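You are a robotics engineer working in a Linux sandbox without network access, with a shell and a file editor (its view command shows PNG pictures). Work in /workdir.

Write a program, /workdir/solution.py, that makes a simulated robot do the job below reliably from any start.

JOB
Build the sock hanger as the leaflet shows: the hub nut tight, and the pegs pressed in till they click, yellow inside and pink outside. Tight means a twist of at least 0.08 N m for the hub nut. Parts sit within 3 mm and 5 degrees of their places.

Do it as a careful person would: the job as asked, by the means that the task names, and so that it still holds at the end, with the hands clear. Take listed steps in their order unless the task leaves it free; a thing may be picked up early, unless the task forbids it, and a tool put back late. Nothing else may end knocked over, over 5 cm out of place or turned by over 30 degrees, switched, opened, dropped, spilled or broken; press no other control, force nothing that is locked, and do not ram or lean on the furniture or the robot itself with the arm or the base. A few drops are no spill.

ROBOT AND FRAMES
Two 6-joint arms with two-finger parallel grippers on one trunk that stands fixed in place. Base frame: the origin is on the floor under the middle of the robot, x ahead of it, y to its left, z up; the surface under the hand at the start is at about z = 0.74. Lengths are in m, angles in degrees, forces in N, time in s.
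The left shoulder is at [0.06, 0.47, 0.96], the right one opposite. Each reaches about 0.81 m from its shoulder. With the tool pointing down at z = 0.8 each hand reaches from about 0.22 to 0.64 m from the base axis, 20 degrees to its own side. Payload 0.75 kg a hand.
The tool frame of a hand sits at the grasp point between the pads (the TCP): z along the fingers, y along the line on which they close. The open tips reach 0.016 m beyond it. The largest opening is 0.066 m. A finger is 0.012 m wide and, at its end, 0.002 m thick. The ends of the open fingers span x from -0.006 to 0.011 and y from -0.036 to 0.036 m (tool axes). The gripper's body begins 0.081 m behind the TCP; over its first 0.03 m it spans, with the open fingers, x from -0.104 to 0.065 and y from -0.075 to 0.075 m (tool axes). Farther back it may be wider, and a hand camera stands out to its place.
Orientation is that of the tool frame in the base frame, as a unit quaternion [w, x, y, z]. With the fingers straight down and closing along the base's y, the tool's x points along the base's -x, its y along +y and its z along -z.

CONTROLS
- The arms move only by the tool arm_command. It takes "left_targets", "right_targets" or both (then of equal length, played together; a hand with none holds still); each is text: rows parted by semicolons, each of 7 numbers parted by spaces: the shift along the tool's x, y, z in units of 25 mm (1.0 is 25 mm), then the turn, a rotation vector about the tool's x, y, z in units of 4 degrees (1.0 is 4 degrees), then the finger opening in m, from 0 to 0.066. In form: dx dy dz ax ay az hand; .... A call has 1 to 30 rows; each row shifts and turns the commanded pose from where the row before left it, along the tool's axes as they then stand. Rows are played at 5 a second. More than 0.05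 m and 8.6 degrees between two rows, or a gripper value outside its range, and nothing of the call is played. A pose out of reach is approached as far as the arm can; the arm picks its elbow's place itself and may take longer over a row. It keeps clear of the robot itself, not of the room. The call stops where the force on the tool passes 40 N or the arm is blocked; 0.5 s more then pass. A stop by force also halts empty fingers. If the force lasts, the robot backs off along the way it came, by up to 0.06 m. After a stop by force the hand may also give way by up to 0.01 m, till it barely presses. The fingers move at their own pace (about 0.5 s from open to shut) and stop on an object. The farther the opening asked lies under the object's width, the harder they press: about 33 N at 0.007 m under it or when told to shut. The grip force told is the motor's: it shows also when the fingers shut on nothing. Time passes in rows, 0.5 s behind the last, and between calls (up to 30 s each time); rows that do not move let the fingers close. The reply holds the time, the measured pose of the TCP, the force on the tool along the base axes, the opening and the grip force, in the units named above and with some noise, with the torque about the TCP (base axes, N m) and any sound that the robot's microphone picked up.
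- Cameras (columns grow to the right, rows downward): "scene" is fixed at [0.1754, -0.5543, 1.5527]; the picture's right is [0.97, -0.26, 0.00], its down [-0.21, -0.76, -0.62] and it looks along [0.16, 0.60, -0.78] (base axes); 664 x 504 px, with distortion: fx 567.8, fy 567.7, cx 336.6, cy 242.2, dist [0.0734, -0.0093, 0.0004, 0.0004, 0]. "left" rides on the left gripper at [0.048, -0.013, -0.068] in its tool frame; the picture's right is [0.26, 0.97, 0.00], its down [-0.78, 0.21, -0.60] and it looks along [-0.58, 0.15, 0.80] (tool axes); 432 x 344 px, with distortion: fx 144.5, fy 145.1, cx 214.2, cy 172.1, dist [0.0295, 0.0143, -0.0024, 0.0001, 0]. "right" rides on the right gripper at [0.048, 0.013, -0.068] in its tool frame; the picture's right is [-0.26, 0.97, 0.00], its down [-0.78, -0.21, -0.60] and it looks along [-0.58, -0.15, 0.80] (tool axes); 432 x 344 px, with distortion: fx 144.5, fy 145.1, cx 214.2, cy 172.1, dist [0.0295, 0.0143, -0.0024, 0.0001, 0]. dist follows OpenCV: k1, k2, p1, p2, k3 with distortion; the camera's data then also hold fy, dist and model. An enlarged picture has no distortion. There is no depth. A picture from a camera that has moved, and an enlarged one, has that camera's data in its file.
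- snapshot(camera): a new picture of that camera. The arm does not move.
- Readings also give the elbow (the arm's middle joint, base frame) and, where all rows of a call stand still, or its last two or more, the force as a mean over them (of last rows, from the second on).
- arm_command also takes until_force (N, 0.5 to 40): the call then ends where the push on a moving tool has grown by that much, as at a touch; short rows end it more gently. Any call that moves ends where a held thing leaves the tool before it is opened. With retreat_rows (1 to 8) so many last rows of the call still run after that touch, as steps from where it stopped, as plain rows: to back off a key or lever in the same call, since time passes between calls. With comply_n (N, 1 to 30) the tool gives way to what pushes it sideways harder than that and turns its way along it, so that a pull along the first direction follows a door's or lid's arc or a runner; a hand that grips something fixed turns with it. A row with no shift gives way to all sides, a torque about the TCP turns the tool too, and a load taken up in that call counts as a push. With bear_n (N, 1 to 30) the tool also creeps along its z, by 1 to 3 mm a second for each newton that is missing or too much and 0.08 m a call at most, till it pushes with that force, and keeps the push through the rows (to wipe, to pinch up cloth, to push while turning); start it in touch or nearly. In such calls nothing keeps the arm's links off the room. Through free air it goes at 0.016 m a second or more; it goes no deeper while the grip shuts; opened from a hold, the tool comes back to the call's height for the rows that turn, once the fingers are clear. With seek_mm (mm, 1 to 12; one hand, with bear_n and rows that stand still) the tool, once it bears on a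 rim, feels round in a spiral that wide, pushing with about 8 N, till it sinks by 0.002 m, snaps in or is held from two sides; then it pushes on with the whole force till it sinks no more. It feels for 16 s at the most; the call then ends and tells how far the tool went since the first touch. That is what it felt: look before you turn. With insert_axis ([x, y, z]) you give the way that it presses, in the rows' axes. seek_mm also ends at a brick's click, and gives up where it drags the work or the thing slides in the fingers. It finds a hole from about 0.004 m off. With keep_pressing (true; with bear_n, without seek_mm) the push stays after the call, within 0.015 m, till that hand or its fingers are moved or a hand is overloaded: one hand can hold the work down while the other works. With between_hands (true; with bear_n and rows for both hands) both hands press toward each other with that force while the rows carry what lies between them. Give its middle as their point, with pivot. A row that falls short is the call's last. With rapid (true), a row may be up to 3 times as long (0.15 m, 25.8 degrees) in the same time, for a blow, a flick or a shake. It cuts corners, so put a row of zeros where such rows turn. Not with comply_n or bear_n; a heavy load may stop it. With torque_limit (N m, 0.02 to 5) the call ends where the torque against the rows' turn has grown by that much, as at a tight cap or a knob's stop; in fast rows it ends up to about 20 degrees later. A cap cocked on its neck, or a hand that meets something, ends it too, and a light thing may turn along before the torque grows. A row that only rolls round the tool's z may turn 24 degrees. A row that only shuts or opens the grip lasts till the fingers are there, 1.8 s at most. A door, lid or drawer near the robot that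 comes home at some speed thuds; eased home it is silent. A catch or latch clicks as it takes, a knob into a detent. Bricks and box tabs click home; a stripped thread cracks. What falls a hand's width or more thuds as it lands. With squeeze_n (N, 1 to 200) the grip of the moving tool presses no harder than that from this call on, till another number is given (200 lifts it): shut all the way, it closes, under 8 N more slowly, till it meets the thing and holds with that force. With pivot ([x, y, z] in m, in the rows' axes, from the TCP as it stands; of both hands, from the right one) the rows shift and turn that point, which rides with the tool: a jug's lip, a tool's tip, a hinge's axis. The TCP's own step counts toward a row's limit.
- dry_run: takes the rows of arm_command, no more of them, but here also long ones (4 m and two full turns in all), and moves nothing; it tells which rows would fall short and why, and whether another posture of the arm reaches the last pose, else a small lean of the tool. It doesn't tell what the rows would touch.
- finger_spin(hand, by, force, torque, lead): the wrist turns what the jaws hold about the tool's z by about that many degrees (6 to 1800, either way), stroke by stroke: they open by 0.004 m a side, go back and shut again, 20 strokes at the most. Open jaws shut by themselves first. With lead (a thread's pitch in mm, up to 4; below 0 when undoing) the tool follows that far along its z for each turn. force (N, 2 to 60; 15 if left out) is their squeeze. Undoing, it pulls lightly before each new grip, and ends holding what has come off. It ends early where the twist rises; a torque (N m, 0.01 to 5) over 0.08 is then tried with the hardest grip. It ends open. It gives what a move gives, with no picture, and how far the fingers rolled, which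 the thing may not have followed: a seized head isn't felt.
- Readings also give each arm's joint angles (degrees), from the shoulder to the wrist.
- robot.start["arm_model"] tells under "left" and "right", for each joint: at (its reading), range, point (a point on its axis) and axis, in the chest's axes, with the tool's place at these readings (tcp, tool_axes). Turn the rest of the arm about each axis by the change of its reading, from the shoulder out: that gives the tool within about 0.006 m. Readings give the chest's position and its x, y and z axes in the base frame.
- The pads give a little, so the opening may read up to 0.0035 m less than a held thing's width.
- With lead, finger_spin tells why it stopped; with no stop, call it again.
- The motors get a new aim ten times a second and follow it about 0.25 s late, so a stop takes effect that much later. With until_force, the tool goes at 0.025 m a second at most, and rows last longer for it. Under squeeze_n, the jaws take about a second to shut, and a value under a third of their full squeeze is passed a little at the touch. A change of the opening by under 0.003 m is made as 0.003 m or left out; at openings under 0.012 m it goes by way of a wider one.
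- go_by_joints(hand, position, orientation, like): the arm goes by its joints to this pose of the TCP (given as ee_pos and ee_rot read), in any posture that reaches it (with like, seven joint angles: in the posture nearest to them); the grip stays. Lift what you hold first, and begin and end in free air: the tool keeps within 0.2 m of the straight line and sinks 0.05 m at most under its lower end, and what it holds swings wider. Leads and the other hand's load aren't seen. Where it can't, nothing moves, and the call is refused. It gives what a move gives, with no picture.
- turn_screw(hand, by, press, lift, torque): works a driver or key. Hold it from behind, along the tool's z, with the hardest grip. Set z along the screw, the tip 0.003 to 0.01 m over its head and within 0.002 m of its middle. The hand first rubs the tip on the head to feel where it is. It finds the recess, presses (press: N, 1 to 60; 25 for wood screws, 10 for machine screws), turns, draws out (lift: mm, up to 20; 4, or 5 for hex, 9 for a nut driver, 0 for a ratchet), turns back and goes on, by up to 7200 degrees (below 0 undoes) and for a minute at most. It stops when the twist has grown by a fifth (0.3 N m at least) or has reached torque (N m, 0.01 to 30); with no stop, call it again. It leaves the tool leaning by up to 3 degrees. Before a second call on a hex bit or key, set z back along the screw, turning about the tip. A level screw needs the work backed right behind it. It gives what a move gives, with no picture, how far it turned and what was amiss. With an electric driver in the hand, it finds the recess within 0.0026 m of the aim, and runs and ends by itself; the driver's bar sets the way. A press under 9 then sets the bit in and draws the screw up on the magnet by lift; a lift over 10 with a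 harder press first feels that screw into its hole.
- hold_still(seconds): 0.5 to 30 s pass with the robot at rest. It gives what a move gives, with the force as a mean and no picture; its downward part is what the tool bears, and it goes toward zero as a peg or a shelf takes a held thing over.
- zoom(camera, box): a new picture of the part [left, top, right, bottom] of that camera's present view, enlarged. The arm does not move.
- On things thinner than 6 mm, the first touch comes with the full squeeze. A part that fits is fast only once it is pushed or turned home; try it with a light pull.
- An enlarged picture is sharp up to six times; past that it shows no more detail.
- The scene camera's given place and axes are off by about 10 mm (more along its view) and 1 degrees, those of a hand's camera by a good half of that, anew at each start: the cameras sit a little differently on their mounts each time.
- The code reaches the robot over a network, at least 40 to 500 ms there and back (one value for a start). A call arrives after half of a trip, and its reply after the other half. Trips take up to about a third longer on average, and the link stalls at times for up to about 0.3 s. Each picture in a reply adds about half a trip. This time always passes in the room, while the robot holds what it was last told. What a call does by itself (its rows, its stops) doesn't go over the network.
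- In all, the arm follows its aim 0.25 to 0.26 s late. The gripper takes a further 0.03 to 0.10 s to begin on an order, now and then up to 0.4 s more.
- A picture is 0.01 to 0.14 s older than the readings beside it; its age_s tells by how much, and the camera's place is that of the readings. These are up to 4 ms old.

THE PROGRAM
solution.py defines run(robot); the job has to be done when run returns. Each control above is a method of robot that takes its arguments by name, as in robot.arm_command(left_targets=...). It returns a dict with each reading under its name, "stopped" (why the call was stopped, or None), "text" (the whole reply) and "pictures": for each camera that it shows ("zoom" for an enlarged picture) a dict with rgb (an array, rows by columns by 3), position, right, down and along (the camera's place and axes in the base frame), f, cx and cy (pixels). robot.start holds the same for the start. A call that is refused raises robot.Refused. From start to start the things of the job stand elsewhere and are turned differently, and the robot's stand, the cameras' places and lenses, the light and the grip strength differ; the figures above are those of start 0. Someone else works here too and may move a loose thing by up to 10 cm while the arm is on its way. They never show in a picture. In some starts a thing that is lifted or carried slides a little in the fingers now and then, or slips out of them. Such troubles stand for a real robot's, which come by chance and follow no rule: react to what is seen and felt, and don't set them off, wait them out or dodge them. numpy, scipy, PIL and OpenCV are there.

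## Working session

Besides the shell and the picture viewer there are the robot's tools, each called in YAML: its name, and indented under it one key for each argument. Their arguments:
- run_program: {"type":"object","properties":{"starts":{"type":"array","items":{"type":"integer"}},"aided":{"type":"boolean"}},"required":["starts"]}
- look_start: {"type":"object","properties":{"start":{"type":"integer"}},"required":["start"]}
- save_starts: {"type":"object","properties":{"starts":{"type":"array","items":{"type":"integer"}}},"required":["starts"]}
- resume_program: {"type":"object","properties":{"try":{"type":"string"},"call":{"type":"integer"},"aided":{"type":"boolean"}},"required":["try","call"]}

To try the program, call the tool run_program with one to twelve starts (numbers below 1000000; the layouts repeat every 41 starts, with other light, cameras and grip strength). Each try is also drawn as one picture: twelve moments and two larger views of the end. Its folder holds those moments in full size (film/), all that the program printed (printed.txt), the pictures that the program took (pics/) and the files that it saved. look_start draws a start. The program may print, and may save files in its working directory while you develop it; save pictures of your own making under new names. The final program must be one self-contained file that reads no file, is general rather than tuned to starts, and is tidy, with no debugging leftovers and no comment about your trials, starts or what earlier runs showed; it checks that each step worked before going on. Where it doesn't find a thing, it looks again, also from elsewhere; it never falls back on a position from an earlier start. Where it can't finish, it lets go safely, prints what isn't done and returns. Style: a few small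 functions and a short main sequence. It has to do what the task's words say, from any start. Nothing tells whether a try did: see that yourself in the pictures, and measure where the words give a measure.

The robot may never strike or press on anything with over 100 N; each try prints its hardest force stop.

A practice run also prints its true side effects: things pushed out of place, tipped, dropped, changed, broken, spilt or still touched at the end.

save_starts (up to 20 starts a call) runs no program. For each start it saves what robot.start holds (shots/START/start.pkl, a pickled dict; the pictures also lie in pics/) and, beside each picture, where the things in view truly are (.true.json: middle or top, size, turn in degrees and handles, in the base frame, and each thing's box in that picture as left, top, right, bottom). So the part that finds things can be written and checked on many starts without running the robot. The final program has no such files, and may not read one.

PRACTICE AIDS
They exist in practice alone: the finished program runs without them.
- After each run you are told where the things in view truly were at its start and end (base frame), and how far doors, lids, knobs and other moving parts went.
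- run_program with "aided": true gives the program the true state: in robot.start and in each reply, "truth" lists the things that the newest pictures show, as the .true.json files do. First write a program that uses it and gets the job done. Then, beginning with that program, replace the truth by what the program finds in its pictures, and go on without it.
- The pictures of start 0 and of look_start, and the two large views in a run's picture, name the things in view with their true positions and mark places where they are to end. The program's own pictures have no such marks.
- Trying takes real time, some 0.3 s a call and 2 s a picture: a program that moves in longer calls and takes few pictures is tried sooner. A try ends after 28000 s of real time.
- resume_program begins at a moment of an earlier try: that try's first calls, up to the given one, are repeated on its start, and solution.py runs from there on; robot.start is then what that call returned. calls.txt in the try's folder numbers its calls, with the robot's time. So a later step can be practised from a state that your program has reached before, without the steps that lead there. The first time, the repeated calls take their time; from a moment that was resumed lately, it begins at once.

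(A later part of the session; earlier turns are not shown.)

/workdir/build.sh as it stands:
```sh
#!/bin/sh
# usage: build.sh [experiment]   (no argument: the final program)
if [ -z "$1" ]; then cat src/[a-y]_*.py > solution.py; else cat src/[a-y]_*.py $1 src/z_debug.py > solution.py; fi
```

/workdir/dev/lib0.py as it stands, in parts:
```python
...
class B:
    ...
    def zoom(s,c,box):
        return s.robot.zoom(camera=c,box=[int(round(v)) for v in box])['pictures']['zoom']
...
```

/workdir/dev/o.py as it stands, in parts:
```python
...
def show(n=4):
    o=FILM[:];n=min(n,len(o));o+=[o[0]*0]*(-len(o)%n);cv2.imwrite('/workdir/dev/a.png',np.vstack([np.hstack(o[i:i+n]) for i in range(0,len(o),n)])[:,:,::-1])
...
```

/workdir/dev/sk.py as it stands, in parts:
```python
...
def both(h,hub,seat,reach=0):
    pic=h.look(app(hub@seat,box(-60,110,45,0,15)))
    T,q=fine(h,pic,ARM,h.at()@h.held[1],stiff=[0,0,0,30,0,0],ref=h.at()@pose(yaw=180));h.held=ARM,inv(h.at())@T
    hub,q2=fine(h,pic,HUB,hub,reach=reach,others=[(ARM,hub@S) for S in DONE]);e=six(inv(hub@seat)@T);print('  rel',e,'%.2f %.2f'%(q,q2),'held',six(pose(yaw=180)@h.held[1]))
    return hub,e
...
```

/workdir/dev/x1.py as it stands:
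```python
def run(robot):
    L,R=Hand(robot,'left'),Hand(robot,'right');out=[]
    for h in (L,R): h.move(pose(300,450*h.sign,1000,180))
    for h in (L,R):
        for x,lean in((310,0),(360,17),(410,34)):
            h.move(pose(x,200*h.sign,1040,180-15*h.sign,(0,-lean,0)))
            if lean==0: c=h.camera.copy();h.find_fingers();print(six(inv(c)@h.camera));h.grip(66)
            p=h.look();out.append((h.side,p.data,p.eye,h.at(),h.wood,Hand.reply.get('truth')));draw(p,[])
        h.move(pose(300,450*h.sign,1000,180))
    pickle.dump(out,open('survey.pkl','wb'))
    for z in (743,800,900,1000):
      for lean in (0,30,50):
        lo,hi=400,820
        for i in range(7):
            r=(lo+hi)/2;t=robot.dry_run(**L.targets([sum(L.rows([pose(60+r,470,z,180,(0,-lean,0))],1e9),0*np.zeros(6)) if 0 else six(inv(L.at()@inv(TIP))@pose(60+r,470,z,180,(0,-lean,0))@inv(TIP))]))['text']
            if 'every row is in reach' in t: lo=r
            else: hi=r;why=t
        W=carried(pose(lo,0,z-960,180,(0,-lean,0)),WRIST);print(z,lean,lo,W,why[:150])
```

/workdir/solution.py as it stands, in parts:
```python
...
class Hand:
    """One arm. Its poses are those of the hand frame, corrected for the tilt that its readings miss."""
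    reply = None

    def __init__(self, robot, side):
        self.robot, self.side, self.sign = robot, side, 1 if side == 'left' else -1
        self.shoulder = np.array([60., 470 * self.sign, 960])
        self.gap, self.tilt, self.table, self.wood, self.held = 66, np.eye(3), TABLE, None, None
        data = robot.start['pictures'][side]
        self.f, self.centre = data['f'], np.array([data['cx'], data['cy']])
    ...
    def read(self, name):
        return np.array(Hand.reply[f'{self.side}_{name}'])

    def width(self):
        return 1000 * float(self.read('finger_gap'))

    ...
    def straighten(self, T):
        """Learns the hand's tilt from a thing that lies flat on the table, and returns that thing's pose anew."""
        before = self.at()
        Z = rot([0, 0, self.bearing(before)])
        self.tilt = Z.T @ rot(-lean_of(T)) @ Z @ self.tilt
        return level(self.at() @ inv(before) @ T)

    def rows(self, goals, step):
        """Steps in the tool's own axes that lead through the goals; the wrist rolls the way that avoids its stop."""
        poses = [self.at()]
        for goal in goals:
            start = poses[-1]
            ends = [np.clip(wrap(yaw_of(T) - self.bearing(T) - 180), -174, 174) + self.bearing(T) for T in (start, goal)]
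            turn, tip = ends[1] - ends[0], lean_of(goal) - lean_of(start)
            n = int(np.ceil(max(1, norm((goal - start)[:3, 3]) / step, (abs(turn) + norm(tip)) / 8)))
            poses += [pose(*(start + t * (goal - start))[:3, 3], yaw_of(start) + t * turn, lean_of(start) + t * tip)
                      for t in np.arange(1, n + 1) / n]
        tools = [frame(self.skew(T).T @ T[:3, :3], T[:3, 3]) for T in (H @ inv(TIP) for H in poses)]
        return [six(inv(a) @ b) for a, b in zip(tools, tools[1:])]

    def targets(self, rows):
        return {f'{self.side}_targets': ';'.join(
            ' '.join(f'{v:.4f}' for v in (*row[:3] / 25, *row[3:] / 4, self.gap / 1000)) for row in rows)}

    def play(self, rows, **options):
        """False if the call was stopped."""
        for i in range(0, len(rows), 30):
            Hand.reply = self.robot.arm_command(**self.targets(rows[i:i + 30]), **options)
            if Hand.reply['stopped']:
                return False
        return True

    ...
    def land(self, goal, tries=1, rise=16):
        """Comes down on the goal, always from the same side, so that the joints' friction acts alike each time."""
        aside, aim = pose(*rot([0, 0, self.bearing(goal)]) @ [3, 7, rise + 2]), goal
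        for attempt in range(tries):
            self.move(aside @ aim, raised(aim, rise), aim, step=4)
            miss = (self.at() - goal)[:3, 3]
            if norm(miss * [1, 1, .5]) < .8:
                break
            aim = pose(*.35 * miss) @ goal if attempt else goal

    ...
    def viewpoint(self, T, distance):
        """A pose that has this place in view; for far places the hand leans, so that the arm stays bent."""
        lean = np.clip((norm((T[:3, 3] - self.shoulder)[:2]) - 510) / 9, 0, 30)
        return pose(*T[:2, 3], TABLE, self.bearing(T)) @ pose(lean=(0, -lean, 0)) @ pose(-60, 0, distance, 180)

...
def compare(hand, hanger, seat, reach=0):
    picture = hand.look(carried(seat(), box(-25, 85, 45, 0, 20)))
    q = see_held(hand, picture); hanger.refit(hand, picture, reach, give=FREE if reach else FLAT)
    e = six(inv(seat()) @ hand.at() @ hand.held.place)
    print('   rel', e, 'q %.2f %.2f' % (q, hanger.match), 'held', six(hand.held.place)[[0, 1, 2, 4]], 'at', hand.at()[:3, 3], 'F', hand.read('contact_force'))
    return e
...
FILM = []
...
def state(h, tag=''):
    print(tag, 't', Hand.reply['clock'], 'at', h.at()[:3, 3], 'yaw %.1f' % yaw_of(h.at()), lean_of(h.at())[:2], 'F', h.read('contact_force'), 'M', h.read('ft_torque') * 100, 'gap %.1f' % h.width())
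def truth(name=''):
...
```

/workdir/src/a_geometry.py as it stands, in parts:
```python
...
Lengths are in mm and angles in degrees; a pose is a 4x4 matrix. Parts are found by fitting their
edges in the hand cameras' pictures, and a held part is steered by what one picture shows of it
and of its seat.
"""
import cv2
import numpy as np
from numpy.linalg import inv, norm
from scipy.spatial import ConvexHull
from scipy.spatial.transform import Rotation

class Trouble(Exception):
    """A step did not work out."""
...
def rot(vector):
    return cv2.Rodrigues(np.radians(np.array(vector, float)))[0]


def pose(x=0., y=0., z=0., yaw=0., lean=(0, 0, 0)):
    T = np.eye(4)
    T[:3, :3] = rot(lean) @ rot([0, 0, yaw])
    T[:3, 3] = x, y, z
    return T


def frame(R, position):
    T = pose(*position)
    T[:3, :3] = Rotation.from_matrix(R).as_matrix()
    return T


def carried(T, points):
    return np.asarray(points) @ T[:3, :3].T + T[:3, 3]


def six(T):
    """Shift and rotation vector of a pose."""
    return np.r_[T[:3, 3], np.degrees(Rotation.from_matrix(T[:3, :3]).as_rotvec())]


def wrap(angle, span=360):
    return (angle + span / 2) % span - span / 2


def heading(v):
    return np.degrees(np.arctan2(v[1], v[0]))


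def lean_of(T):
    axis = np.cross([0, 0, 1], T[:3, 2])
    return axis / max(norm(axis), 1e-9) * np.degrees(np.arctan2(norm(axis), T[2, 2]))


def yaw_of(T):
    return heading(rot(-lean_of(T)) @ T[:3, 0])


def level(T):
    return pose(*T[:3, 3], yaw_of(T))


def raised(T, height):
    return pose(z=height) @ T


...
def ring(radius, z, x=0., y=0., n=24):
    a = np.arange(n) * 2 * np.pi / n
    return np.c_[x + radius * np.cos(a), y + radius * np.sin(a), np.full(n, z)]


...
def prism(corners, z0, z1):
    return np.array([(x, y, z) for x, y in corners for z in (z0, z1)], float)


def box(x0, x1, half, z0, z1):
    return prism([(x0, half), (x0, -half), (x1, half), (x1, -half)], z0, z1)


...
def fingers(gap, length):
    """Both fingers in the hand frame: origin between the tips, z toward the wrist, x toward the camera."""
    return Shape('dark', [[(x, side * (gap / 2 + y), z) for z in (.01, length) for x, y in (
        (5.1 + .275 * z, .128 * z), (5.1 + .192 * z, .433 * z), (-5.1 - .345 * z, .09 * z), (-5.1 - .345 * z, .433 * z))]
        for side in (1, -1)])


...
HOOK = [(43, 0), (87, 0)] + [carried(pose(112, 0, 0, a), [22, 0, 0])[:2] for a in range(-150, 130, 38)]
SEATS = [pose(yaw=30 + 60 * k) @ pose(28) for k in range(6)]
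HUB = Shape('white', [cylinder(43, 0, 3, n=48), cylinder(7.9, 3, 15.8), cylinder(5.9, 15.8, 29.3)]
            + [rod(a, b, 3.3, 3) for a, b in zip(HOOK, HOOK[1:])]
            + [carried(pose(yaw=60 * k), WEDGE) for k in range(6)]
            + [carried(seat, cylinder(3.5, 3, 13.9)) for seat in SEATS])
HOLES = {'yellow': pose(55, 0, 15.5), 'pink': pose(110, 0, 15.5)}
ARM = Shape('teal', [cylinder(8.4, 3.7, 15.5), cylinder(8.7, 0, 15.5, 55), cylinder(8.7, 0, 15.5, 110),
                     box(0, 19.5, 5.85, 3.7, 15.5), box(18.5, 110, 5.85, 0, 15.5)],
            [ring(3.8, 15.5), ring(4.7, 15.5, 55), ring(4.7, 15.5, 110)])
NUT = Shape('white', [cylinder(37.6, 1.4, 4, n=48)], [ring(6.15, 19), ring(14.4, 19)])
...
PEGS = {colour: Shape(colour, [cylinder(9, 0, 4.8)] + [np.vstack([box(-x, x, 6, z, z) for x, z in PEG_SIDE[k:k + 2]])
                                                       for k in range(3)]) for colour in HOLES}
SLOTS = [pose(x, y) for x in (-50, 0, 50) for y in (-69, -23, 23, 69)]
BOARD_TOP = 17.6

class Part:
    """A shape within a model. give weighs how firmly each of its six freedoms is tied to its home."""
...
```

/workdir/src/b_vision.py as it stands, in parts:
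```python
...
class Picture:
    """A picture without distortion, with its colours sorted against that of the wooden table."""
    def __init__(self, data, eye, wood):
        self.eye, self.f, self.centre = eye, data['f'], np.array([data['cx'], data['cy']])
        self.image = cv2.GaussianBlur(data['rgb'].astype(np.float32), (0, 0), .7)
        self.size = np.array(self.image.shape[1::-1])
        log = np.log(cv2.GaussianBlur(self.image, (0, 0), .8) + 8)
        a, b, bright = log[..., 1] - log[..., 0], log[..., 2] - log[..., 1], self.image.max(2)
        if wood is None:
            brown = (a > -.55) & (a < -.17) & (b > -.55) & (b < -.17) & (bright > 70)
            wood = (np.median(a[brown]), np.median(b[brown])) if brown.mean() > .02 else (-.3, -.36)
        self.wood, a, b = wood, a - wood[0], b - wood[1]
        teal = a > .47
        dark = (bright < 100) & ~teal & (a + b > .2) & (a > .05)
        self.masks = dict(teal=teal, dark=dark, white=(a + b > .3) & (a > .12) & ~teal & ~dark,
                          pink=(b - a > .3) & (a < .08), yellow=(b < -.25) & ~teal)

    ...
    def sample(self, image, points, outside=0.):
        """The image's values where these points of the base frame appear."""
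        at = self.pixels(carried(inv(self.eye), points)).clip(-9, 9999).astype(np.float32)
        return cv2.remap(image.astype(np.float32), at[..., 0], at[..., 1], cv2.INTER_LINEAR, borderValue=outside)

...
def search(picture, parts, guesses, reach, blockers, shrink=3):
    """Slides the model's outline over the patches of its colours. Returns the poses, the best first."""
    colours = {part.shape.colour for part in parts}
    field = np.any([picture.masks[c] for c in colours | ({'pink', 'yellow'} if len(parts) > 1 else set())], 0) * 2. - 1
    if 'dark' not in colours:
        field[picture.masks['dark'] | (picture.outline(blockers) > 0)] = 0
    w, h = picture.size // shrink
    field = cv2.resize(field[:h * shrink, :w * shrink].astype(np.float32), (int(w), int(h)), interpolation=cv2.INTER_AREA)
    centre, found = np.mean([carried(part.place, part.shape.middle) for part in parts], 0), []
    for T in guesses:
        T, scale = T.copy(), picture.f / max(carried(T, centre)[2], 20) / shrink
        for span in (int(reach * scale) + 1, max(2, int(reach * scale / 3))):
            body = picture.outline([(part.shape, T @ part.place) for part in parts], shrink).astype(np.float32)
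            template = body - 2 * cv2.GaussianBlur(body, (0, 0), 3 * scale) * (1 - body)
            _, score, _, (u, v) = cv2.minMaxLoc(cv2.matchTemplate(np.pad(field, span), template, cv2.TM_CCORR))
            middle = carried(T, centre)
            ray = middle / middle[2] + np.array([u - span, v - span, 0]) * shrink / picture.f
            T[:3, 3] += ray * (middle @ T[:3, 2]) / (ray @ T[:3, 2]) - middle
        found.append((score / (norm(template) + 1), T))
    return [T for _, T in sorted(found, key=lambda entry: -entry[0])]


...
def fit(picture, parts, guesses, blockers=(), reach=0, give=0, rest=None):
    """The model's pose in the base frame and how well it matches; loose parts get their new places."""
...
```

```bash
cd /workdir && cat > src/c_hand.py <<'E'
# ---------------------------------------------------------------- hands

TIP = pose(3.6, 0, 16, lean=(180, 0, 0))
BODY = np.array([(x, y, 97) for x in np.linspace(-104, 65, 5) for y in np.linspace(-75, 75, 5)]
                + [(x, y, 50) for x in (-22, 20) for y in (-40, 40)] + [(48, 0, 72)])
TABLE = 740.
STIFFNESS = 200e3


class Hand:
    """One arm. Its poses are those of the hand frame, corrected for the tilt that its readings miss."""
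    reply = None

    def __init__(self, robot, side):
        self.robot, self.side, self.sign = robot, side, 1 if side == 'left' else -1
        self.shoulder = np.array([60., 470 * self.sign, 960])
        self.gap, self.tilt, self.wood, self.held = 66, np.eye(3), None, None
        data = robot.start['pictures'][side]
        self.f, self.centre = data['f'], np.array([data['cx'], data['cy']])
        self.size = np.array(data['rgb'].shape[1::-1])
        Hand.reply = robot.start
        self.camera = inv(self.at()) @ frame(np.c_[data['right'], data['down'], data['along']],
                                             1000 * np.array(data['position']))

    def read(self, name):
        return np.array(Hand.reply[f'{self.side}_{name}'])

    def width(self):
        return 1000 * float(self.read('finger_gap'))

    def load(self):
        return self.read('contact_force')[2]

    def bearing(self, T):
        return heading(T[:3, 3] - self.shoulder)

    def distance(self, points):
        return norm(np.asarray(points)[..., :2] - self.shoulder[:2], axis=-1)

    def roll(self, T):
        return wrap(yaw_of(T) - self.bearing(T) - 180)

    def skew(self, T):
        Z = rot([0, 0, self.bearing(T)])
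        return Z @ self.tilt @ Z.T

    def at(self):
        T = frame(Rotation.from_quat(np.roll(self.read('ee_rot'), -1)).as_matrix(), 1000 * self.read('ee_pos'))
        return frame(self.skew(T) @ T[:3, :3], T[:3, 3]) @ TIP

    def as_read(self, T):
        tool = T @ inv(TIP)
        tool[:3, :3] = self.skew(tool).T @ tool[:3, :3]
        return tool

    def straighten(self, T):
        """Learns the hand's tilt from a thing that lies flat on the table, and returns that thing's pose anew."""
        before = self.at()
        Z = rot([0, 0, self.bearing(before)])
        self.tilt = Z.T @ rot(-lean_of(T)) @ Z @ self.tilt
        return level(self.at() @ inv(before) @ T)

    def stretch(self, T):
        """How far the arm has to reach out for this pose; it ends at 606 and gets unsteady before that."""
        x, y, z = carried(self.as_read(T), [0, 0, -200]) - self.shoulder
        return max(norm([x, y, z]), 302 + norm([np.hypot(x, y) - 302, min(z - 47, 0)]))

    def leaned(self, T, lean):
        """The pose with its wrist tipped toward the shoulder."""
        return frame(rot(rot([0, 0, self.bearing(T)]) @ [0, -lean, 0]) @ T[:3, :3], T[:3, 3])

    def viewpoint(self, T, distance):
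        """A pose that has this place in view; for far places the hand leans, so that the arm stays bent."""
        lean = np.clip((self.distance(T[:3, 3]) - 530) / 7, 0, 45)
        return self.leaned(pose(*T[:2, 3], TABLE, self.bearing(T)), lean) @ pose(-60, 0, distance + 1.3 * lean, 180)

    def strained(self, force):
        """The pose to ask for so that the soft joints press straight down by this much more."""
        T = self.at()
        for joint in (1000 * self.read('elbow'), self.shoulder):
            bend = np.degrees(np.cross(T[:3, 3] - joint, [0, 0, -force]) / STIFFNESS)
            T = pose(*joint, lean=bend) @ pose(*-joint) @ T
        return T

    def rows(self, goals, step):
        """Steps in the tool's own axes that lead through the goals; the wrist rolls the way that avoids its stop."""
        poses = [self.at()]
        for goal in goals:
            start = poses[-1]
            turn = np.clip(self.roll(goal), -172, 172) + self.bearing(goal) - self.roll(start) - self.bearing(start)
            tip = lean_of(goal) - lean_of(start)
            n = int(np.ceil(max(1, norm((goal - start)[:3, 3]) / step, (abs(turn) + norm(tip)) / 8)))
            poses += [pose(*(start + t * (goal - start))[:3, 3], yaw_of(start) + t * turn, lean_of(start) + t * tip)
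                      for t in np.arange(1, n + 1) / n]
        tools = [self.as_read(T) for T in poses]
        return [six(inv(a) @ b) for a, b in zip(tools, tools[1:])]

    def targets(self, rows):
        return {f'{self.side}_targets': ';'.join(
            ' '.join(f'{v:.4f}' for v in (*row[:3] / 25, *row[3:] / 4, self.gap / 1000)) for row in rows)}

    def can_reach(self, T):
        row = six(inv(self.as_read(self.at())) @ self.as_read(T))
        return 'every row is in reach' in self.robot.dry_run(**self.targets([row]))['text']

    def play(self, rows, **options):
        """False if the call was stopped."""
        for i in range(0, len(rows), 30):
            Hand.reply = self.robot.arm_command(**self.targets(rows[i:i + 30]), **options)
            if Hand.reply['stopped']:
                return False
        return True

    def move(self, *goals, step=30):
        return self.play(self.rows(goals, step))

    def travel(self, goal, clear=125):
        """Goes to the goal over the tops of the things on the table."""
        for _ in range(3):
            ends = [self.at(), goal]
            over = [raised(T, max(0, TABLE + clear - T[2, 3])) for T in ends]
            over = [pose(*rot([0, 0, self.bearing(T)]) @ [min(0, 570 - self.stretch(T)), 0, 0]) @ T for T in over]
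            if self.move(*over * int(norm((ends[1] - ends[0])[:2, 3]) > 25), goal):
                return
        raise Trouble(f'the {self.side} arm is blocked')

    def land(self, goal, rise=16):
        """Comes down on the goal, always from the same side, so that the joints' friction acts alike each time."""
        aside = pose(*rot([0, 0, self.bearing(goal)]) @ [3, 7, rise + 2])
        self.move(aside @ goal, raised(goal, rise), goal, step=4)

    def press(self, force):
        """Presses down until a click is heard or the force is reached. True for a click."""
        for _ in range(int(force / 2) + 2):
            if self.load() > force or not self.move(self.strained(min(3, 38 - self.load())), step=4):
                break
            if 'heard' in Hand.reply['text']:
                return True
        return False

    def unload(self):
        for _ in range(4):
            if self.load() > 3:
                self.move(self.strained(-.8 * self.load()), step=5)

    def lift(self, height):
        """Takes up the joints' friction first, so that the hand rises straight."""
        self.unload()
        start = self.at()
        for _ in range(5):
            if self.at()[2, 3] < start[2, 3] + .7:
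                self.move(self.strained(-3), step=5)
        self.move(raised(start, min(height, 14)), step=4)
        if height > 14:
            self.move(raised(start, height), step=12)

    def grip(self, gap):
        self.gap = gap
        self.play([np.zeros(6)] * 2)

    def let_go(self, rise):
        self.unload()
        self.grip(min(66, self.width() + 18))
        self.held = None
        self.lift(rise)

    def look(self, points=None):
        """A picture enlarged to these points, or the whole view, taken once the hand is at rest."""
        for _ in range(8):
            before, Hand.reply = self.at(), self.robot.hold_still(seconds=.5)
            if norm((self.at() - before)[:3, 3]) < 1.5:
                break
        corners = np.r_[0, 0, self.size]
        if points is not None:
            X = carried(inv(self.at() @ self.camera), points)
            at = (self.centre + self.f * X[:, :2] / X[:, 2:].clip(10)).clip(0, self.size)
            half = self.size * np.clip((np.ptp(at, axis=0) / self.size).max(), .17, 1) / 2
            middle = ((at.min(0) + at.max(0)) / 2).clip(half, self.size - half)
            corners = np.r_[middle - half, middle + half]
        reply = self.robot.zoom(camera=self.side, box=[int(round(v)) for v in corners])
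        Hand.reply = {**Hand.reply, **reply}
        picture = Picture(reply['pictures']['zoom'], self.at() @ self.camera, self.wood)
        self.wood = picture.wood
        return picture

    def blockers(self):
        held = [(self.held.shape, self.at() @ self.held.place)] if self.held else []
        return [(fingers(self.width(), 70), self.at())] + held

    def find_fingers(self):
        """Measures where the camera really sits, from the outline of the fingers. False if they do not show."""
        self.grip(62)
        picture = self.look(carried(self.at(), box(-20, 20, 50, -10, 20)))
        picture.image = picture.image.max(2, keepdims=True).repeat(3, 2).clip(75, 135) * 2
        T, match = fit(picture, [Part(fingers(self.width(), 30))], [self.at()], reach=22, give=[0, 0, 0, 300, 300, 300])
        found = match > .35 and norm((T - self.at())[:3, 3]) < 25
        if found:
            self.camera = inv(T) @ picture.eye
        return found

    def find_held(self, picture, reach=0):
        """Measures how the held part sits between the fingers."""
        held, here = self.held, self.at()
        T, held.match = fit(picture, [Part(held.shape)], [here @ held.place], self.blockers()[:1], reach,
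                            held.give, here @ held.home)
        if held.match > .45:
            held.place = inv(here) @ T


E
cat > src/d_things.py <<'E'
# ---------------------------------------------------------------- things

FLAT, FREE, GRIPPED = [0, 0, 0, 200, 200, 0], [0, 0, 0, 3, 3, 0], [0, 20, 0, 30, 1, 30]
SWINGS, STANDS, SCREWED = [2e3] * 5 + [0], [60, 60, 600, 60, 60, 2], [2e3, 2e3, 0, 2e3, 2e3, 2e3]
ANY_YAW = range(0, 360, 12)


class Thing:
    """A model that lies on the table, and where it was seen last."""

    def __init__(self, name, parts, colour, area, yaws=ANY_YAW):
        self.name, self.parts, self.colour, self.area, self.yaws = name, parts, colour, area, yaws
        self.pose, self.match, self.beside = None, 0., []

    def where(self, part):
        return self.pose @ part.place

    def corners(self, margin=0, part=None):
        points = np.vstack([carried(self.where(p), p.shape.corners) for p in ([part] if part else self.parts)])
        return np.vstack([points + shift for shift in ring(margin, 0, n=4)])

    def refit(self, hand, picture, reach=0, yaws=(0,), give=FLAT):
        """Moves the model to where the picture shows it. False if it does not show there."""
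        guesses, places = [self.pose @ pose(yaw=yaw) for yaw in yaws], [part.place for part in self.parts]
        T, self.match = fit(picture, self.parts, guesses, hand.blockers() + self.beside, reach, give)
        if self.match < .45 or abs(T[2, 3] - TABLE) > 40 or norm(lean_of(T)) > 16:
            for part, place in zip(self.parts, places):
                part.place = place
            return False
        self.pose = hand.straighten(T) if give is FREE else level(T)
        return True

    def see(self, hand, part=None, reach=0, **options):
        return self.refit(hand, hand.look(self.corners(12 + reach, part)), reach, **options)

    def search(self, hand):
        """Looks for the thing round its last place, then closely. False if it is not there."""
        return self.see(hand, reach=110, yaws=self.yaws, give=self.give) and self.confirm(hand) and self.match > .55

    give = FLAT

    def confirm(self, hand):
        return self.see(hand, give=self.give)


class Arm(Thing):
    """A loose arm. Its two ends look nearly alike."""

    def __init__(self, hanger):
        super().__init__('arm', [Part(ARM, pose(-55))], 'teal', 2300, range(0, 180, 12))
        self.beside = [(ARM, hanger.where(arm)) for arm in hanger.arms]

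    def confirm(self, hand):
        return self.see(hand, yaws=(0, 180))


class Hanger(Thing):
    """The hub with all that has been put on it."""
    give = FREE

    def __init__(self):
        super().__init__('hub', [Part(HUB)], 'white', 7500)
        self.arms, self.nut, self.pegs = [], None, []

    def free_seats(self):
        return [seat for seat in SEATS if not any(arm.home is seat for arm in self.arms)]

    def free_arms(self, colour):
        return [arm for arm in self.arms if not any(p.parent is arm and p.shape.colour == colour for p in self.pegs)]

    def swings(self):
        return np.array([yaw_of(inv(arm.home) @ arm.place) for arm in self.arms])

    def refit(self, hand, picture, reach=0, yaws=(0,), give=FLAT):
        if not self.arms or len(yaws) == 1:
            return super().refit(hand, picture, reach, yaws, give)
        before = self.pose
        self.pose = level(fit(picture, self.parts, [before @ pose(yaw=a) for a in yaws], hand.blockers(), reach, FLAT)[0])
        self.find_hook(picture)
        self.find_swings(picture)
        found = super().refit(hand, picture, give=give)
        self.pose = self.pose if found else before
        return found

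    def find_hook(self, picture):
        hook = np.array([(x, 0, 3) for x in range(50, 90, 5)] + [(x, y, 3) for x, y in HOOK[1:]])
        turned = np.array([carried(self.pose @ pose(yaw=yaw), hook) for yaw in range(360)])
        shares = gaussian_filter1d(picture.sample(picture.masks['white'], turned).mean(1), 1.5, mode='wrap')
        if shares.max() > .3:
            self.pose = self.pose @ pose(yaw=shares.argmax())

    def find_swings(self, picture):
        coloured = picture.masks['teal'] | picture.masks['peg']
        strip = np.array([[(x, y, 15.5) for x in range(20, 116, 4)] for y in (-4, 0, 4)])
        for arm in self.arms:
            places = [arm.place] + [arm.rest() @ pose(yaw=swing) for swing in range(-16, 17, 2)]
            shares = [picture.sample(coloured, carried(self.pose @ place, strip)).mean() for place in places]
            if max(shares) > shares[0] + .1:
                arm.place = places[np.argmax(shares)]
        for peg in self.pegs:
            peg.place = peg.rest()


class Board(Thing):
    """The pegs that still stand in their board."""
    give = FREE

    def __init__(self):
        pegs = [Part(PEGS['yellow'], raised(slot, BOARD_TOP), STANDS) for slot in SLOTS]
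        super().__init__('peg board', pegs, 'peg', 1e5, range(0, 180, 10))

    def confirm(self, hand):
        picture = hand.look(self.corners(12))
        if not self.refit(hand, picture, give=FREE if len(self.parts) > 5 else FLAT):
            return False
        for peg in self.parts:
            top = carried(self.where(peg), box(-2, 2, 4, 52, 62))[None]
            peg.shape = PEGS[max(PEGS, key=lambda colour: picture.sample(picture.masks[colour], top).mean())]
        return True


E
cat > src/e_table.py <<'E'
# ---------------------------------------------------------------- the table

CELL = 5
GRID = np.stack(np.meshgrid(np.arange(150, 850, CELL), np.arange(-600, 700, CELL), [TABLE + 8], indexing='ij'), -1)[:, :, 0]
PLATE = np.array([(x, y, 0) for x in range(-78, 79, 13) for y in range(-96, 97, 12)])


def disc(diameter):
    return cv2.getStructuringElement(cv2.MORPH_ELLIPSE, (diameter // CELL | 1,) * 2)


def gap_to(points, others):
    """The distance on the table from each point to the nearest of the others."""
    return cKDTree(np.vstack([others, [9e3] * 3])[:, :2]).query(points[..., :2])[0]


class Table:
    """The two hands and what they know of the table: its free top, the patches of colour on it, and the things."""

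    def __init__(self, robot):
        self.hands = self.left, self.right = Hand(robot, 'left'), Hand(robot, 'right')
        self.hanger, self.board = Hanger(), Board()
        self.nut = Thing('nut', [Part(NUT)], 'white', 5000, (0,))
        self.patches, self.top, self.room = {}, {}, None

    def park(self, hand):
        rest = pose(290, 450 * hand.sign, 1000, 180)
        if norm((hand.at() - rest)[:3, 3]) > 50:
            hand.travel(rest, 150)

    def use(self, hand):
        for other in self.hands:
            if other is not hand:
                self.park(other)
        return hand

    def survey(self, hand, shift=0):
        """Charts the table from three places. What is not wood and wider than any part is no free table top."""
        self.patches[hand], self.top[hand] = [], np.zeros(GRID.shape[:2], bool)
        self.use(hand).gap = 0 if hand.held else 66
        for x, y, lean in ((310, 230, 0), (360, 200, 17), (400, 170, 30)):
            hand.travel(pose(x, (y + shift) * hand.sign, 1030, 180 - 15 * hand.sign, (0, -lean, 0)))
            picture = hand.look()
            wood = (picture.sample(~np.any(list(picture.masks.values()), 0), GRID) > .5).astype(np.uint8)
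            top = cv2.morphologyEx(cv2.morphologyEx(wood, cv2.MORPH_OPEN, disc(15)), cv2.MORPH_CLOSE, disc(125)) > 0
            self.top[hand] |= top
            for colour in ('white', 'teal', 'peg'):
                count, labels = cv2.connectedComponents((top & (picture.sample(picture.masks[colour], GRID) > .5)).astype(np.uint8))
                patches = [GRID[labels == k] for k in range(1, count)]
                self.patches[hand] += [(colour, cells) for cells in patches if len(cells) > 30]

    def cells(self, colour):
        return [cells for patches in self.patches.values() for c, cells in patches if c == colour]

    def measure_room(self):
        """How far each cell is from the leaflet, the robot's stand and the sides of the area that the parts lie in."""
        parts = np.vstack([self.loose_arms(), self.plate(), self.hanger.corners(), self.nut.corners()])
        low, high = parts.min(0) - 55, parts.max(0) + 55
        top = np.any(list(self.top.values()), 0) & (GRID[..., :2] > low[:2]).all(2) & (GRID[..., 1] < high[1])
        top |= gap_to(GRID, parts) < 15
        self.room = gap_to(GRID, GRID[~top])

    def plate(self):
        return carried(self.board.pose, PLATE)

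    def loose_arms(self):
        """The teal cells that do not belong to the hanger."""
        seated = [carried(self.hanger.where(arm), [x, 0, 0]) for arm in self.hanger.arms for x in range(0, 111, 10)]
        patches = [cells[gap_to(cells, np.reshape(seated, (-1, 3))) > 26] for cells in self.cells('teal')]
        return np.vstack([cells for cells in patches if len(cells) > 30] + [np.zeros((0, 3))])

    def clutter(self, thing):
        """Points of all that is in the way of this thing, but for the loose arms."""
        others = [other for other in (self.hanger, self.nut) if other not in (thing, None)]
        return np.vstack([self.plate()] + [other.corners() for other in others])

    def best_place(self, thing, radius, cost):
        """The place with room for the thing at which the cost, given for each cell, is least."""
        room = np.minimum(self.room, gap_to(GRID, self.clutter(thing)))
        total = cost + 3 * (radius - room).clip(0) + .1 * (radius + 30 - room).clip(0)
        return GRID[np.unravel_index(total.argmin(), total.shape)][:2], total

    def candidates(self, thing):
        """The places of the patches that may be the thing, the most likely first."""
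        patches = self.cells(thing.colour)
        if thing is self.board and patches:
            patches = [np.vstack(patches)] + patches
        if thing is self.nut:
            patches = [cells for cells in patches if gap_to(cells, self.hanger.corners()).mean() > 22]
        patches.sort(key=lambda cells: abs(np.log(len(cells) * CELL ** 2 / thing.area)))
        return [pose(*np.median(cells, 0)[:2], TABLE) for cells in patches]

    def inspect(self, thing, place, hand=None):
        """Goes to look for the thing round this place."""
        hand = self.use(hand or min(self.hands, key=lambda hand: hand.distance(place[:3, 3])))
        before, thing.pose = thing.pose, place
        hand.gap = 0 if hand.held else 66
        hand.travel(hand.viewpoint(place, 150 + 8 * min(len(thing.parts) - 1, 8)))
        found = thing.search(hand)
        thing.pose = thing.pose if found else before
        return found

    def find(self, thing, hand=None):
        """Looks where the thing was last, then wherever a fresh survey suggests."""
        if thing.pose is not None and self.inspect(thing, thing.pose, hand):
            return
        for shift in (0, -70, 70):
            if thing.pose is not None or shift:
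                for other in self.hands:
                    self.survey(other, shift)
            tried = np.zeros((0, 3))
            for place in self.candidates(thing):
                if len(tried) < 4 and gap_to(place[:3, 3], tried) > 50:
                    tried = np.vstack([tried, place[:3, 3]])
                    if self.inspect(thing, place, hand):
                        return
        raise Trouble(f'the {thing.name} is not to be seen')


E
cat > src/f_handling.py <<'E'
# ---------------------------------------------------------------- handling

class Hold:
    """How a kind of part is taken: the width that the fingers read, the height that clears it, and the grips."""

    def __init__(self, width, hover, grips):
        self.width, self.hover, self.grips = width, hover, grips


AROUND = range(0, 360, 20)
HOLDS = {ARM: Hold(10.9, 22, [pose(38, 0, 3.5, 180), pose(38, 0, 3.5), pose(75, 0, 3.5, 180), pose(75, 0, 3.5)]),
         HUB: Hold(10.2, 20, [pose(0, 0, 19.5, yaw) for yaw in AROUND]),
         NUT: Hold(29.7, 20, [pose(yaw=yaw) @ pose(3.6, 0, 9) for yaw in AROUND]),
         **{peg: Hold(10.9, 60, [pose(0, 0, 10, yaw) @ pose(lean=(0, pitch, 0)) for yaw in (0, 180)
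                                 for pitch in (0, 7, -7, 14, -14, 20, -20)]) for peg in PEGS.values()}}
LEANS = (0, 8, 16, 24, 32, 40, 46, -12, -24)


def effort(table, hand, T, among_pegs=False):
    """0 for an easy pose of the hand, more for an awkward one, and infinite if it is out of reach or collides."""
    stretch, roll, body = hand.stretch(T), abs(hand.roll(T)), carried(T, BODY)
    in_board = (abs(carried(inv(table.board.pose), body)) < [65, 85, 90]).all(1).any()
    if stretch > 590 or body[:, 2].min() < TABLE + 15 or in_board and not among_pegs:
        return np.inf
    return max(0, stretch - 552) ** 2 / 25 + 3 * max(0, roll - 165) + roll / 100 + norm(lean_of(T)) / 2


def plan(table, hands, start, grips, goals, leans=(0,), among_pegs=False):
    """The easiest way to move a part from its start to one of the goals, each given with its cost.

    Returns the hand, its pose in the part's frame and the number of the goal, or None.
    """
    options = []
    for hand, grip, lean in itertools.product(hands, grips, leans):
        T = hand.leaned(start @ grip, lean)
        T = raised(T, 14 * abs(T[2, 1]))
        cost = effort(table, hand, T, among_pegs) + 60 * abs(T[2, 1])
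        if cost < np.inf and abs(T[2, 1]) < .4:
            options += [(cost + extra + effort(table, hand, goal @ inv(start) @ T), hand, inv(start) @ T, k)
                        for k, (extra, goal) in enumerate(goals)]
    for cost, hand, grip, k in sorted(options, key=lambda option: option[0])[:25]:
        if cost < np.inf and all(table.use(hand).can_reach(T @ grip) for T in (start, goals[k][1])):
            return hand, grip, k
    return None


def approach(hand, thing, part, grip):
    """Brings the open fingers down round the part and shuts them."""
    hold = HOLDS[part.shape]

    def goal(height):
        return raised(level(thing.where(part)) @ grip, height)

    hand.gap = hold.width + 19
    hand.travel(goal(hold.hover + 35))
    if not thing.refit(hand, hand.look(thing.corners(45, part)), 20):
        raise Trouble(f'the {thing.name} is not where it was')
    hand.land(goal(hold.hover))
    if not thing.refit(hand, hand.look(thing.corners(30, part)), 6):
        raise Trouble(f'the {thing.name} is not where it was')
    hand.land(goal(0), rise=hold.hover)
    hand.grip(0)
    if abs(hand.width() - hold.width) > 3.5:
        hand.let_go(hold.hover + 20)
        raise Trouble(f'the fingers missed the {thing.name}')


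def take(hand, thing, part, grip):
    approach(hand, thing, part, grip)
    hand.held = Part(part.shape, inv(grip), GRIPPED)
    hand.held.place = inv(hand.at()) @ level(thing.where(part)) @ pose(0, 0, 0)
    hand.lift(HOLDS[part.shape].hover + 25)
    check_held(hand)


def check_held(hand):
    if abs(hand.width() - HOLDS[hand.held.shape].width) > 3.5:
        hand.held = None
        raise Trouble('a part slipped out of the fingers')


def put(hand, goal):
    """Sets the held part down on the table."""
    goal = goal @ inv(hand.held.home)
    hand.travel(raised(goal, 25))
    check_held(hand)
    for depth in (0, 4, 8, 12):
        hand.move(raised(goal, -depth), step=4)
        if hand.at()[2, 3] > goal[2, 3] - depth + 3:
            break
    hand.let_go(40)


def bring(table, thing, part, radius, place, yaws):
    """Moves the thing to the place. If neither hand can, it goes between the hands, from where the other can."""
    arms = table.loose_arms()
    arms = arms[gap_to(arms, carried(thing.where(part), part.shape.points)) > 25]
    between = np.maximum(*(hand.distance(GRID) for hand in table.hands)) + 3 * (radius - gap_to(GRID, arms)).clip(0)
    for place, yaws in ((place, yaws), (table.best_place(thing, radius, between)[0], range(0, 360, 45))):
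        goals = [pose(*place, thing.pose[2, 3], yaw) for yaw in yaws]
        outline, others = carried(inv(thing.pose), thing.corners()), np.vstack([arms, table.clutter(thing)])
        goals = [(4 * max(0, 25 - gap_to(carried(goal, outline), others).min()), goal @ part.place) for goal in goals]
        choice = plan(table, table.hands, thing.where(part), HOLDS[part.shape].grips, goals, LEANS)
        if choice:
            hand, grip, k = choice
            take(table.use(hand), thing, part, grip)
            thing.pose = goals[k][1] @ inv(part.place)
            return put(hand, goals[k][1])
    raise Trouble(f'the {thing.name} is out of reach')


def compare(hand, hanger, seat, reach=0):
    """The held part's offset from its seat, from one picture of both."""
    check_held(hand)
    toward = pose(*seat()[:3, 3], yaw_of(hand.at()))
    picture = hand.look(carried(toward, box(-45, 75, 55, 0, 20)))
    hand.find_held(picture)
    if not hanger.refit(hand, picture, reach, give=FREE if reach else FLAT):
        hand.lift(40)
        raise Trouble('the hanger is not where it was')
    return six(inv(seat()) @ hand.at() @ hand.held.place)[:3]


def insert(hand, hanger, seat, contact):
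    """Lowers the held part till it has entered its seat, which it first meets at the height of contact."""
    def goal(height):
        return raised(level(seat()), contact + height) @ inv(hand.held.place)

    hand.travel(goal(45))
    compare(hand, hanger, seat, 15)
    hand.land(goal(12))
    compare(hand, hanger, seat)
    for nudge in [(0, 0, 0)] * 2 + list(ring(1, 0, n=4)):
        hand.land(pose(*nudge) @ goal(-4), rise=22)
        offset = compare(hand, hanger, seat)
        if offset[2] > contact - 2.5 and norm(offset[:2]) < 2:
            hand.press(hand.load() + 4)
            offset = compare(hand, hanger, seat)
        if offset[2] < contact - 2 and norm(offset[:2]) < 2.5:
            return offset[2]
        hand.lift(14)
    hand.lift(50)
    raise Trouble('a part does not go into its seat')


E
cat > src/g_job.py <<'E'
# ---------------------------------------------------------------- the job

def persist(step, table, *arguments, tries=6):
    """Repeats a step that ran into trouble; each step looks afresh at what it needs."""
    for left in reversed(range(tries)):
        try:
            return step(table, *arguments)
        except Trouble as trouble:
            if not left:
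                raise
            print(f'{trouble}; trying again')


def look_round(table):
    """Finds the cameras' places, the hands' tilt, the parts and the free room."""
    for hand in table.hands:
        table.park(hand)
    for hand in table.hands:
        for y in (200, 330, 80):
            table.use(hand).travel(pose(340, y * hand.sign, 960, 180))
            if hand.find_fingers():
                break
        else:
            raise Trouble(f'the {hand.side} camera does not show its fingers')
        table.survey(hand)
    table.find(table.board, table.right)
    table.survey(table.right)
    table.find(table.hanger, table.left)
    table.survey(table.left)
    table.find(table.nut)
    table.measure_room()


def cell_of(T):
    return tuple(((T[:2, 3] - GRID[0, 0, :2]) / CELL).round().astype(int).clip(0, np.array(GRID.shape[:2]) - 1))


def place_hub(table):
    """Brings the hub to where the left hand reaches all its pins and the arms have room."""
    hand, hanger = table.left, table.hanger
    for _ in range(4):
        table.find(hanger, hand if hand.distance(hanger.pose[:3, 3]) < 600 else None)
        table.survey(hand)
        near = gap_to(GRID, table.loose_arms())
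        cost = 2 * (abs(hand.distance(GRID) - 420) - 60).clip(0) + .1 * (160 - near).clip(0) + 3 * (65 - near).clip(0)
        place, costs = table.best_place(hanger, 160, cost)
        rolls = [abs(hand.roll(hanger.pose @ seat @ HOLDS[ARM].grips[0])) for seat in hanger.free_seats()]
        if costs[cell_of(hanger.pose)] < costs.min() + (90 if hanger.arms or _ else 50) and max(rolls) < 168:
            return
        bring(table, hanger, hanger.parts[0], 90, place, hand.bearing(pose(*place)) + np.arange(0, 360, 60))
    raise Trouble('the hub does not get to a place with room')


def within_reach(table, thing, radius, grips, goals):
    """Plans how the left hand takes the thing from straight above, and first brings it nearer if need be."""
    hand, part = table.left, thing.parts[0]
    for _ in range(3):
        choice = plan(table, [hand], thing.where(part), grips, goals)
        if choice and hand.stretch(thing.where(part) @ choice[1]) < 575:
            return choice[1:]
        arms = np.vstack([table.loose_arms(), table.hanger.corners()])
        cost = .3 * abs(hand.distance(GRID) - 430) + 3 * (radius - gap_to(GRID, arms)).clip(0)
        cost += .05 * norm(GRID[..., :2] - thing.pose[:2, 3], axis=2)
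        place = table.best_place(thing, radius, cost)[0]
        bring(table, thing, part, radius, place, hand.bearing(pose(*place)) + np.arange(-135, 136, 45))
        if not table.inspect(thing, thing.pose):
            break
    raise Trouble(f'the {thing.name} does not get within reach')


def find_arm(table):
    """The loose arm that is nearest to the hub."""
    arm = Arm(table.hanger)
    for shift in (0, -70, 70):
        if shift:
            for hand in table.hands:
                table.survey(hand, shift)
        cells = table.loose_arms()
        for _ in range(4):
            if len(cells):
                nearest = cells[norm(cells[:, :2] - table.hanger.pose[:2, 3], axis=1).argmin()]
                around = norm(cells - nearest, axis=1) < 70
                if table.inspect(arm, pose(*cells[around].mean(0)[:2], TABLE), table.left):
                    return arm
                cells = cells[~around]
    raise Trouble('no loose arm is to be seen')


def seat_arm(table):
    hand, hanger = table.left, table.hanger
    place_hub(table)
    arm = find_arm(table)
    others = table.loose_arms()
    others = others[gap_to(others, carried(arm.where(arm.parts[0]), ARM.points)) > 25]
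    seats = hanger.free_seats()
    goals = [(5 * max(0, 35 - gap_to(carried(hanger.pose @ seat, ARM.points), others).min()), hanger.pose @ seat) for seat in seats]
    grip, k = within_reach(table, arm, 80, HOLDS[ARM].grips[:1], goals)
    take(hand, arm, arm.parts[0], grip)

    def seat():
        return hanger.pose @ seats[k]

    try:
        hand.move(raised(hand.at(), -1.5 - insert(hand, hanger, seat, 10.2)), step=2.5)
        if compare(hand, hanger, seat)[2] > 2.5:
            hand.lift(50)
            raise Trouble('the arm does not go down on its pin')
    except Trouble:
        if hand.held:
            put(hand, arm.where(arm.parts[0]))
        raise
    hand.let_go(40)
    hanger.arms.append(Part(ARM, seats[k], SWINGS))
    hanger.parts.append(hanger.arms[-1])


def start_nut(table):
    """Sets the nut on the post, where its thread catches."""
    hand, hanger, nut = table.left, table.hanger, table.nut
    table.find(hanger, hand)
    table.find(nut)
    table.patches = {}
    yaws = np.arange(0, 360, 20)
    grip, k = within_reach(table, nut, 60, HOLDS[NUT].grips, [(0, hanger.pose @ pose(0, 0, NUT_HOME, yaw)) for yaw in yaws])
    take(table.use(hand), nut, nut.parts[0], grip)
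    yaw = hand.bearing(hanger.pose) + 180 - yaw_of(grip)

    def seat():
        return pose(*hanger.pose[:2, 3], hanger.pose[2, 3] + NUT_HOME, yaw)

    try:
        insert(hand, hanger, seat, 13.7)
    except Trouble:
        if hand.held:
            put(hand, nut.pose)
        raise
    screw(hand, 150, 8)
    hand.let_go(30)
    hanger.nut, table.nut = Part(NUT, pose(z=NUT_HOME), SCREWED), None
    hanger.nut.place = pose(z=NUT_HOME + 10)
    hanger.parts.append(hanger.nut)


def screw(hand, angle, force):
    """Turns the held nut clockwise while pressing on it. Returns the twist that is read at the end."""
    n = int(np.ceil(angle / 22.5))
    hand.play([np.zeros(6)] * 4 + [np.r_[np.zeros(5), angle / n]] * n, bear_n=force)
    return hand.read('ft_torque')[2]


def grip_nut(hand, hanger, roll):
    approach(hand, hanger, hanger.nut, pose(yaw=hand.bearing(hanger.pose) + 180 + roll - yaw_of(hanger.pose)) @ pose(3.6, 0, 9))


def tighten_nut(table):
    """Screws the nut down until the hanger, pressed hard on the table, turns along with it."""
    hand, hanger = table.left, table.hanger
    table.find(hanger, hand)
    for _ in range(16):
        grip_nut(hand, hanger, 150)
        before, height = yaw_of(hanger.pose), hanger.nut.place[2, 3] - NUT_HOME
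        twist = screw(hand, 300, 14 if height < 3 else 8)
        hand.let_go(30)
        table.find(hanger, hand)
        print('  stroke', round(height, 1), round(hanger.nut.place[2, 3] - NUT_HOME, 1), twist, round(wrap(yaw_of(hanger.pose) - before)))
        if height < 1.2 and abs(wrap(yaw_of(hanger.pose) - before)) > 25:
            return
    raise Trouble('the nut does not get tight')


def choose_site(table):
    """The hand that is to set the pegs, and the place where it has the hanger's holes within reach."""
    pegs, options = np.array([table.board.where(peg)[:3, 3] for peg in table.board.parts]), []
    turning = 3 * (np.minimum(*(hand.distance(GRID) for hand in table.hands)) - 545).clip(0)
    for hand in table.hands:
        reach = hand.distance(GRID)
        cost = turning + .3 * (abs(reach - 440) - 40).clip(0) + 2 * (reach - 610).clip(0)
        place, costs = table.best_place(table.hanger, 165, cost)
        options.append((costs.min() + 2 * max(0, hand.distance(pegs).max() - 560), hand, place))
    return min(options, key=lambda option: option[0])[1:]


def turn_hanger(table, hand, place, colour):
    """Sets the hanger down at the place, turned so that its empty holes of this colour face the hand."""
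    hanger = table.hanger
    free = np.array([yaw_of(arm.home) for arm in hanger.free_arms(colour)])
    yaws = hand.bearing(pose(*place)) + np.arange(0, 360, 60)
    scores = np.array([np.cos(np.radians(yaw + free - hand.bearing(pose(*place)) - 180)).clip(-.1).sum() for yaw in yaws])
    bring(table, hanger, hanger.nut, 150, place, yaws[scores > scores.max() - .1])
    table.find(hanger)


def plan_peg(table, hand, peg, colour):
    hanger = table.hanger
    arms = hanger.free_arms(colour)
    for yaw in (0, 180):
        grips = [grip for grip in HOLDS[peg.shape].grips if abs(wrap(yaw_of(grip) - yaw)) < 90]
        yield
    return


def set_peg(table, hand, place, colour):
    hanger, board = table.hanger, table.board
    if not hand.held:
        fetch_peg(table, hand, place, colour)
    table.find(hanger, hand)
    arms = hanger.free_arms(colour)
    turn = pose(yaw=180 - 180 * round(yaw_of(inv(hand.held.home)) / 180))
    costs = [effort(table, hand, hanger.where(arm) @ HOLES[colour] @ turn @ inv(hand.held.home)) for arm in arms]
    arm = arms[np.argmin(costs)]

    def seat():
        return hanger.where(arm) @ HOLES[colour] @ turn

    insert(hand, hanger, seat, 11.6)
    clicked = hand.press(36)
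    depth = compare(hand, hanger, seat)[2]
    print('  peg', colour, clicked, hand.load(), round(depth, 1))
    hanger.pegs.append(Part(hand.held.shape, HOLES[colour], STANDS, arm))
    hanger.parts.append(hanger.pegs[-1])
    hand.let_go(70)


def fetch_peg(table, hand, place, colour):
    hanger, board = table.hanger, table.board
    for _ in range(4):
        peg = min((peg for peg in board.parts if peg.shape.colour == colour), key=lambda p: hand.distance(board.where(p)[:3, 3]))
        options = []
        for grip in HOLDS[peg.shape].grips:
            turn = pose(yaw=180 - 180 * round(yaw_of(grip) / 180))
            for arm in hanger.free_arms(colour):
                ends = level(board.where(peg)) @ grip, hanger.where(arm) @ HOLES[colour] @ turn @ grip
                options.append((sum(effort(table, hand, T, True) for T in ends), grip, ends))
        options.sort(key=lambda option: option[0])
        limit = min(effort(table, hand, ends[0], True) for _, _, ends in options) * 2 + 12
        for cost, grip, ends in options[:6]:
            if cost < limit and all(table.use(hand).can_reach(T) for T in ends) and norm(hanger.pose[:2, 3] - place) < 60:
                take(hand, board, peg, grip)
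                board.parts.remove(peg)
                return
        turn_hanger(table, hand, place, colour)
    raise Trouble(f'no {colour} peg and hole are within reach')


def run(robot):
    table = Table(robot)
    try:
        persist(look_round, table, tries=2)
        for _ in SEATS:
            persist(seat_arm, table)
        persist(start_nut, table)
        persist(tighten_nut, table)
        hand, place = choose_site(table)
        for colour in HOLES:
            for _ in SEATS:
                persist(set_peg, table, hand, place, colour)
    except Trouble as trouble:
        print(f'Not finished: {trouble}.')
E
python - <<'E'
p='/workdir/src/a_geometry.py';s=open(p).read()
s=s.replace("import cv2\n","import itertools\n\nimport cv2\n").replace("from scipy.spatial import ConvexHull\n","from scipy.ndimage import gaussian_filter1d\nfrom scipy.spatial import ConvexHull, cKDTree\n")
s=s.replace("BOARD_TOP = 17.6","BOARD_TOP, NUT_HOME = 17.6, 15.6")
s=s.replace("[ring(3.8, 15.5), ring(4.7, 15.5, 55), ring(4.7, 15.5, 110)]","[ring(3.8, 15.5), ring(4.7, 15.5, 55), ring(4.7, 15.5, 110), prism([(19, -5), (19, 5)], 15.5, 15.5)[::2]]")
open(p,'w').write(s)
p='/workdir/src/b_vision.py';s=open(p).read()
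s=s.replace("""        self.masks = dict(teal=teal, dark=dark, white=(a + b > .3) & (a > .12) & ~teal & ~dark,
                          pink=(b - a > .3) & (a < .08), yellow=(b < -.25) & ~teal)""","""        pink, yellow = (b - a > .3) & (a < .08), (b < -.25) & ~teal
        self.masks = dict(teal=teal, dark=dark, white=(a + b > .3) & (a > .12) & ~teal & ~dark,
                          pink=pink, yellow=yellow, peg=pink | yellow)""")
s=s.replace("""    colours = {part.shape.colour for part in parts}
    field = np.any([picture.masks[c] for c in colours | ({'pink', 'yellow'} if len(parts) > 1 else set())], 0) * 2. - 1""","""    colours = {'peg' if part.shape.colour in PEGS else part.shape.colour for part in parts}
    field = np.any([picture.masks[colour] for colour in colours], 0) * 2. - 1""")
open(p,'w').write(s)
p='/workdir/src/g_job.py';s=open(p).read()
a=s.index('def plan_peg');b=s.index('def set_peg');s=s[:a]+s[b:]
open(p,'w').write(s)
E
cat > dev/log.py <<'E'
def _wrap(name, after=None):
    f = globals()[name]
    def g(*a, **k):
        r = f(*a, **k)
        if after: print(' ', name, 'f%d t%.0f' % (len(FILM), Hand.reply['clock']), *after(r, *a))
        return r
    globals()[name] = g
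_wrap('compare', lambda r, h, H, *a: (r, 'q%.2f %.2f' % (h.held.match, H.match), 'F%.0f' % h.load(), six(inv(h.held.home) @ h.held.place)[[0, 2, 4]]))
_wrap('take', lambda r, h, th, p, g: (h.side, th.name, th.where(p)[:3, 3], 'gap %.1f' % h.width(), 'lean %.0f' % norm(lean_of(g)), six(inv(h.held.home) @ h.held.place)[:3]))
_wrap('put', lambda r, h, g: (g[:3, 3], round(yaw_of(g))))
_wrap('choose_site', lambda r, t: (r[0].side, r[1]))
_ins = Table.inspect
def _i(self, thing, place, hand=None):
    r = _ins(self, thing, place, hand)
    print(' inspect', thing.name, 'f%d t%.0f' % (len(FILM), Hand.reply['clock']), place[:2, 3], r, 'q%.2f' % thing.match, *((thing.pose[:3, 3], round(yaw_of(thing.pose))) if r else ()), thing.swings() if thing.name == 'hub' and thing.arms else '')
    return r
Table.inspect = _i
_mr = Table.measure_room
def _m(self):
    _mr(self); im = np.dstack([self.room.clip(0, 200).astype(np.uint8)] * 3)
    for c, v in (('white', (255, 0, 0)), ('teal', (0, 255, 255)), ('peg', (255, 255, 0))):
        for cells in self.cells(c): i = ((cells[:, :2] - GRID[0, 0, :2]) / CELL).astype(int); im[i[:, 0], i[:, 1]] = v
    FILM.append(cv2.resize(im[::-1, ::-1], (432, 344), interpolation=0)); print('tilts', [np.degrees(Rotation.from_matrix(h.tilt).as_rotvec()) for h in self.hands])
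Table.measure_room = _m
E
./build.sh dev/log.py && python -m pyflakes solution.py 2>/dev/null | head; python -c "exec(open('solution.py').read())"
```

```text
(no output)
```

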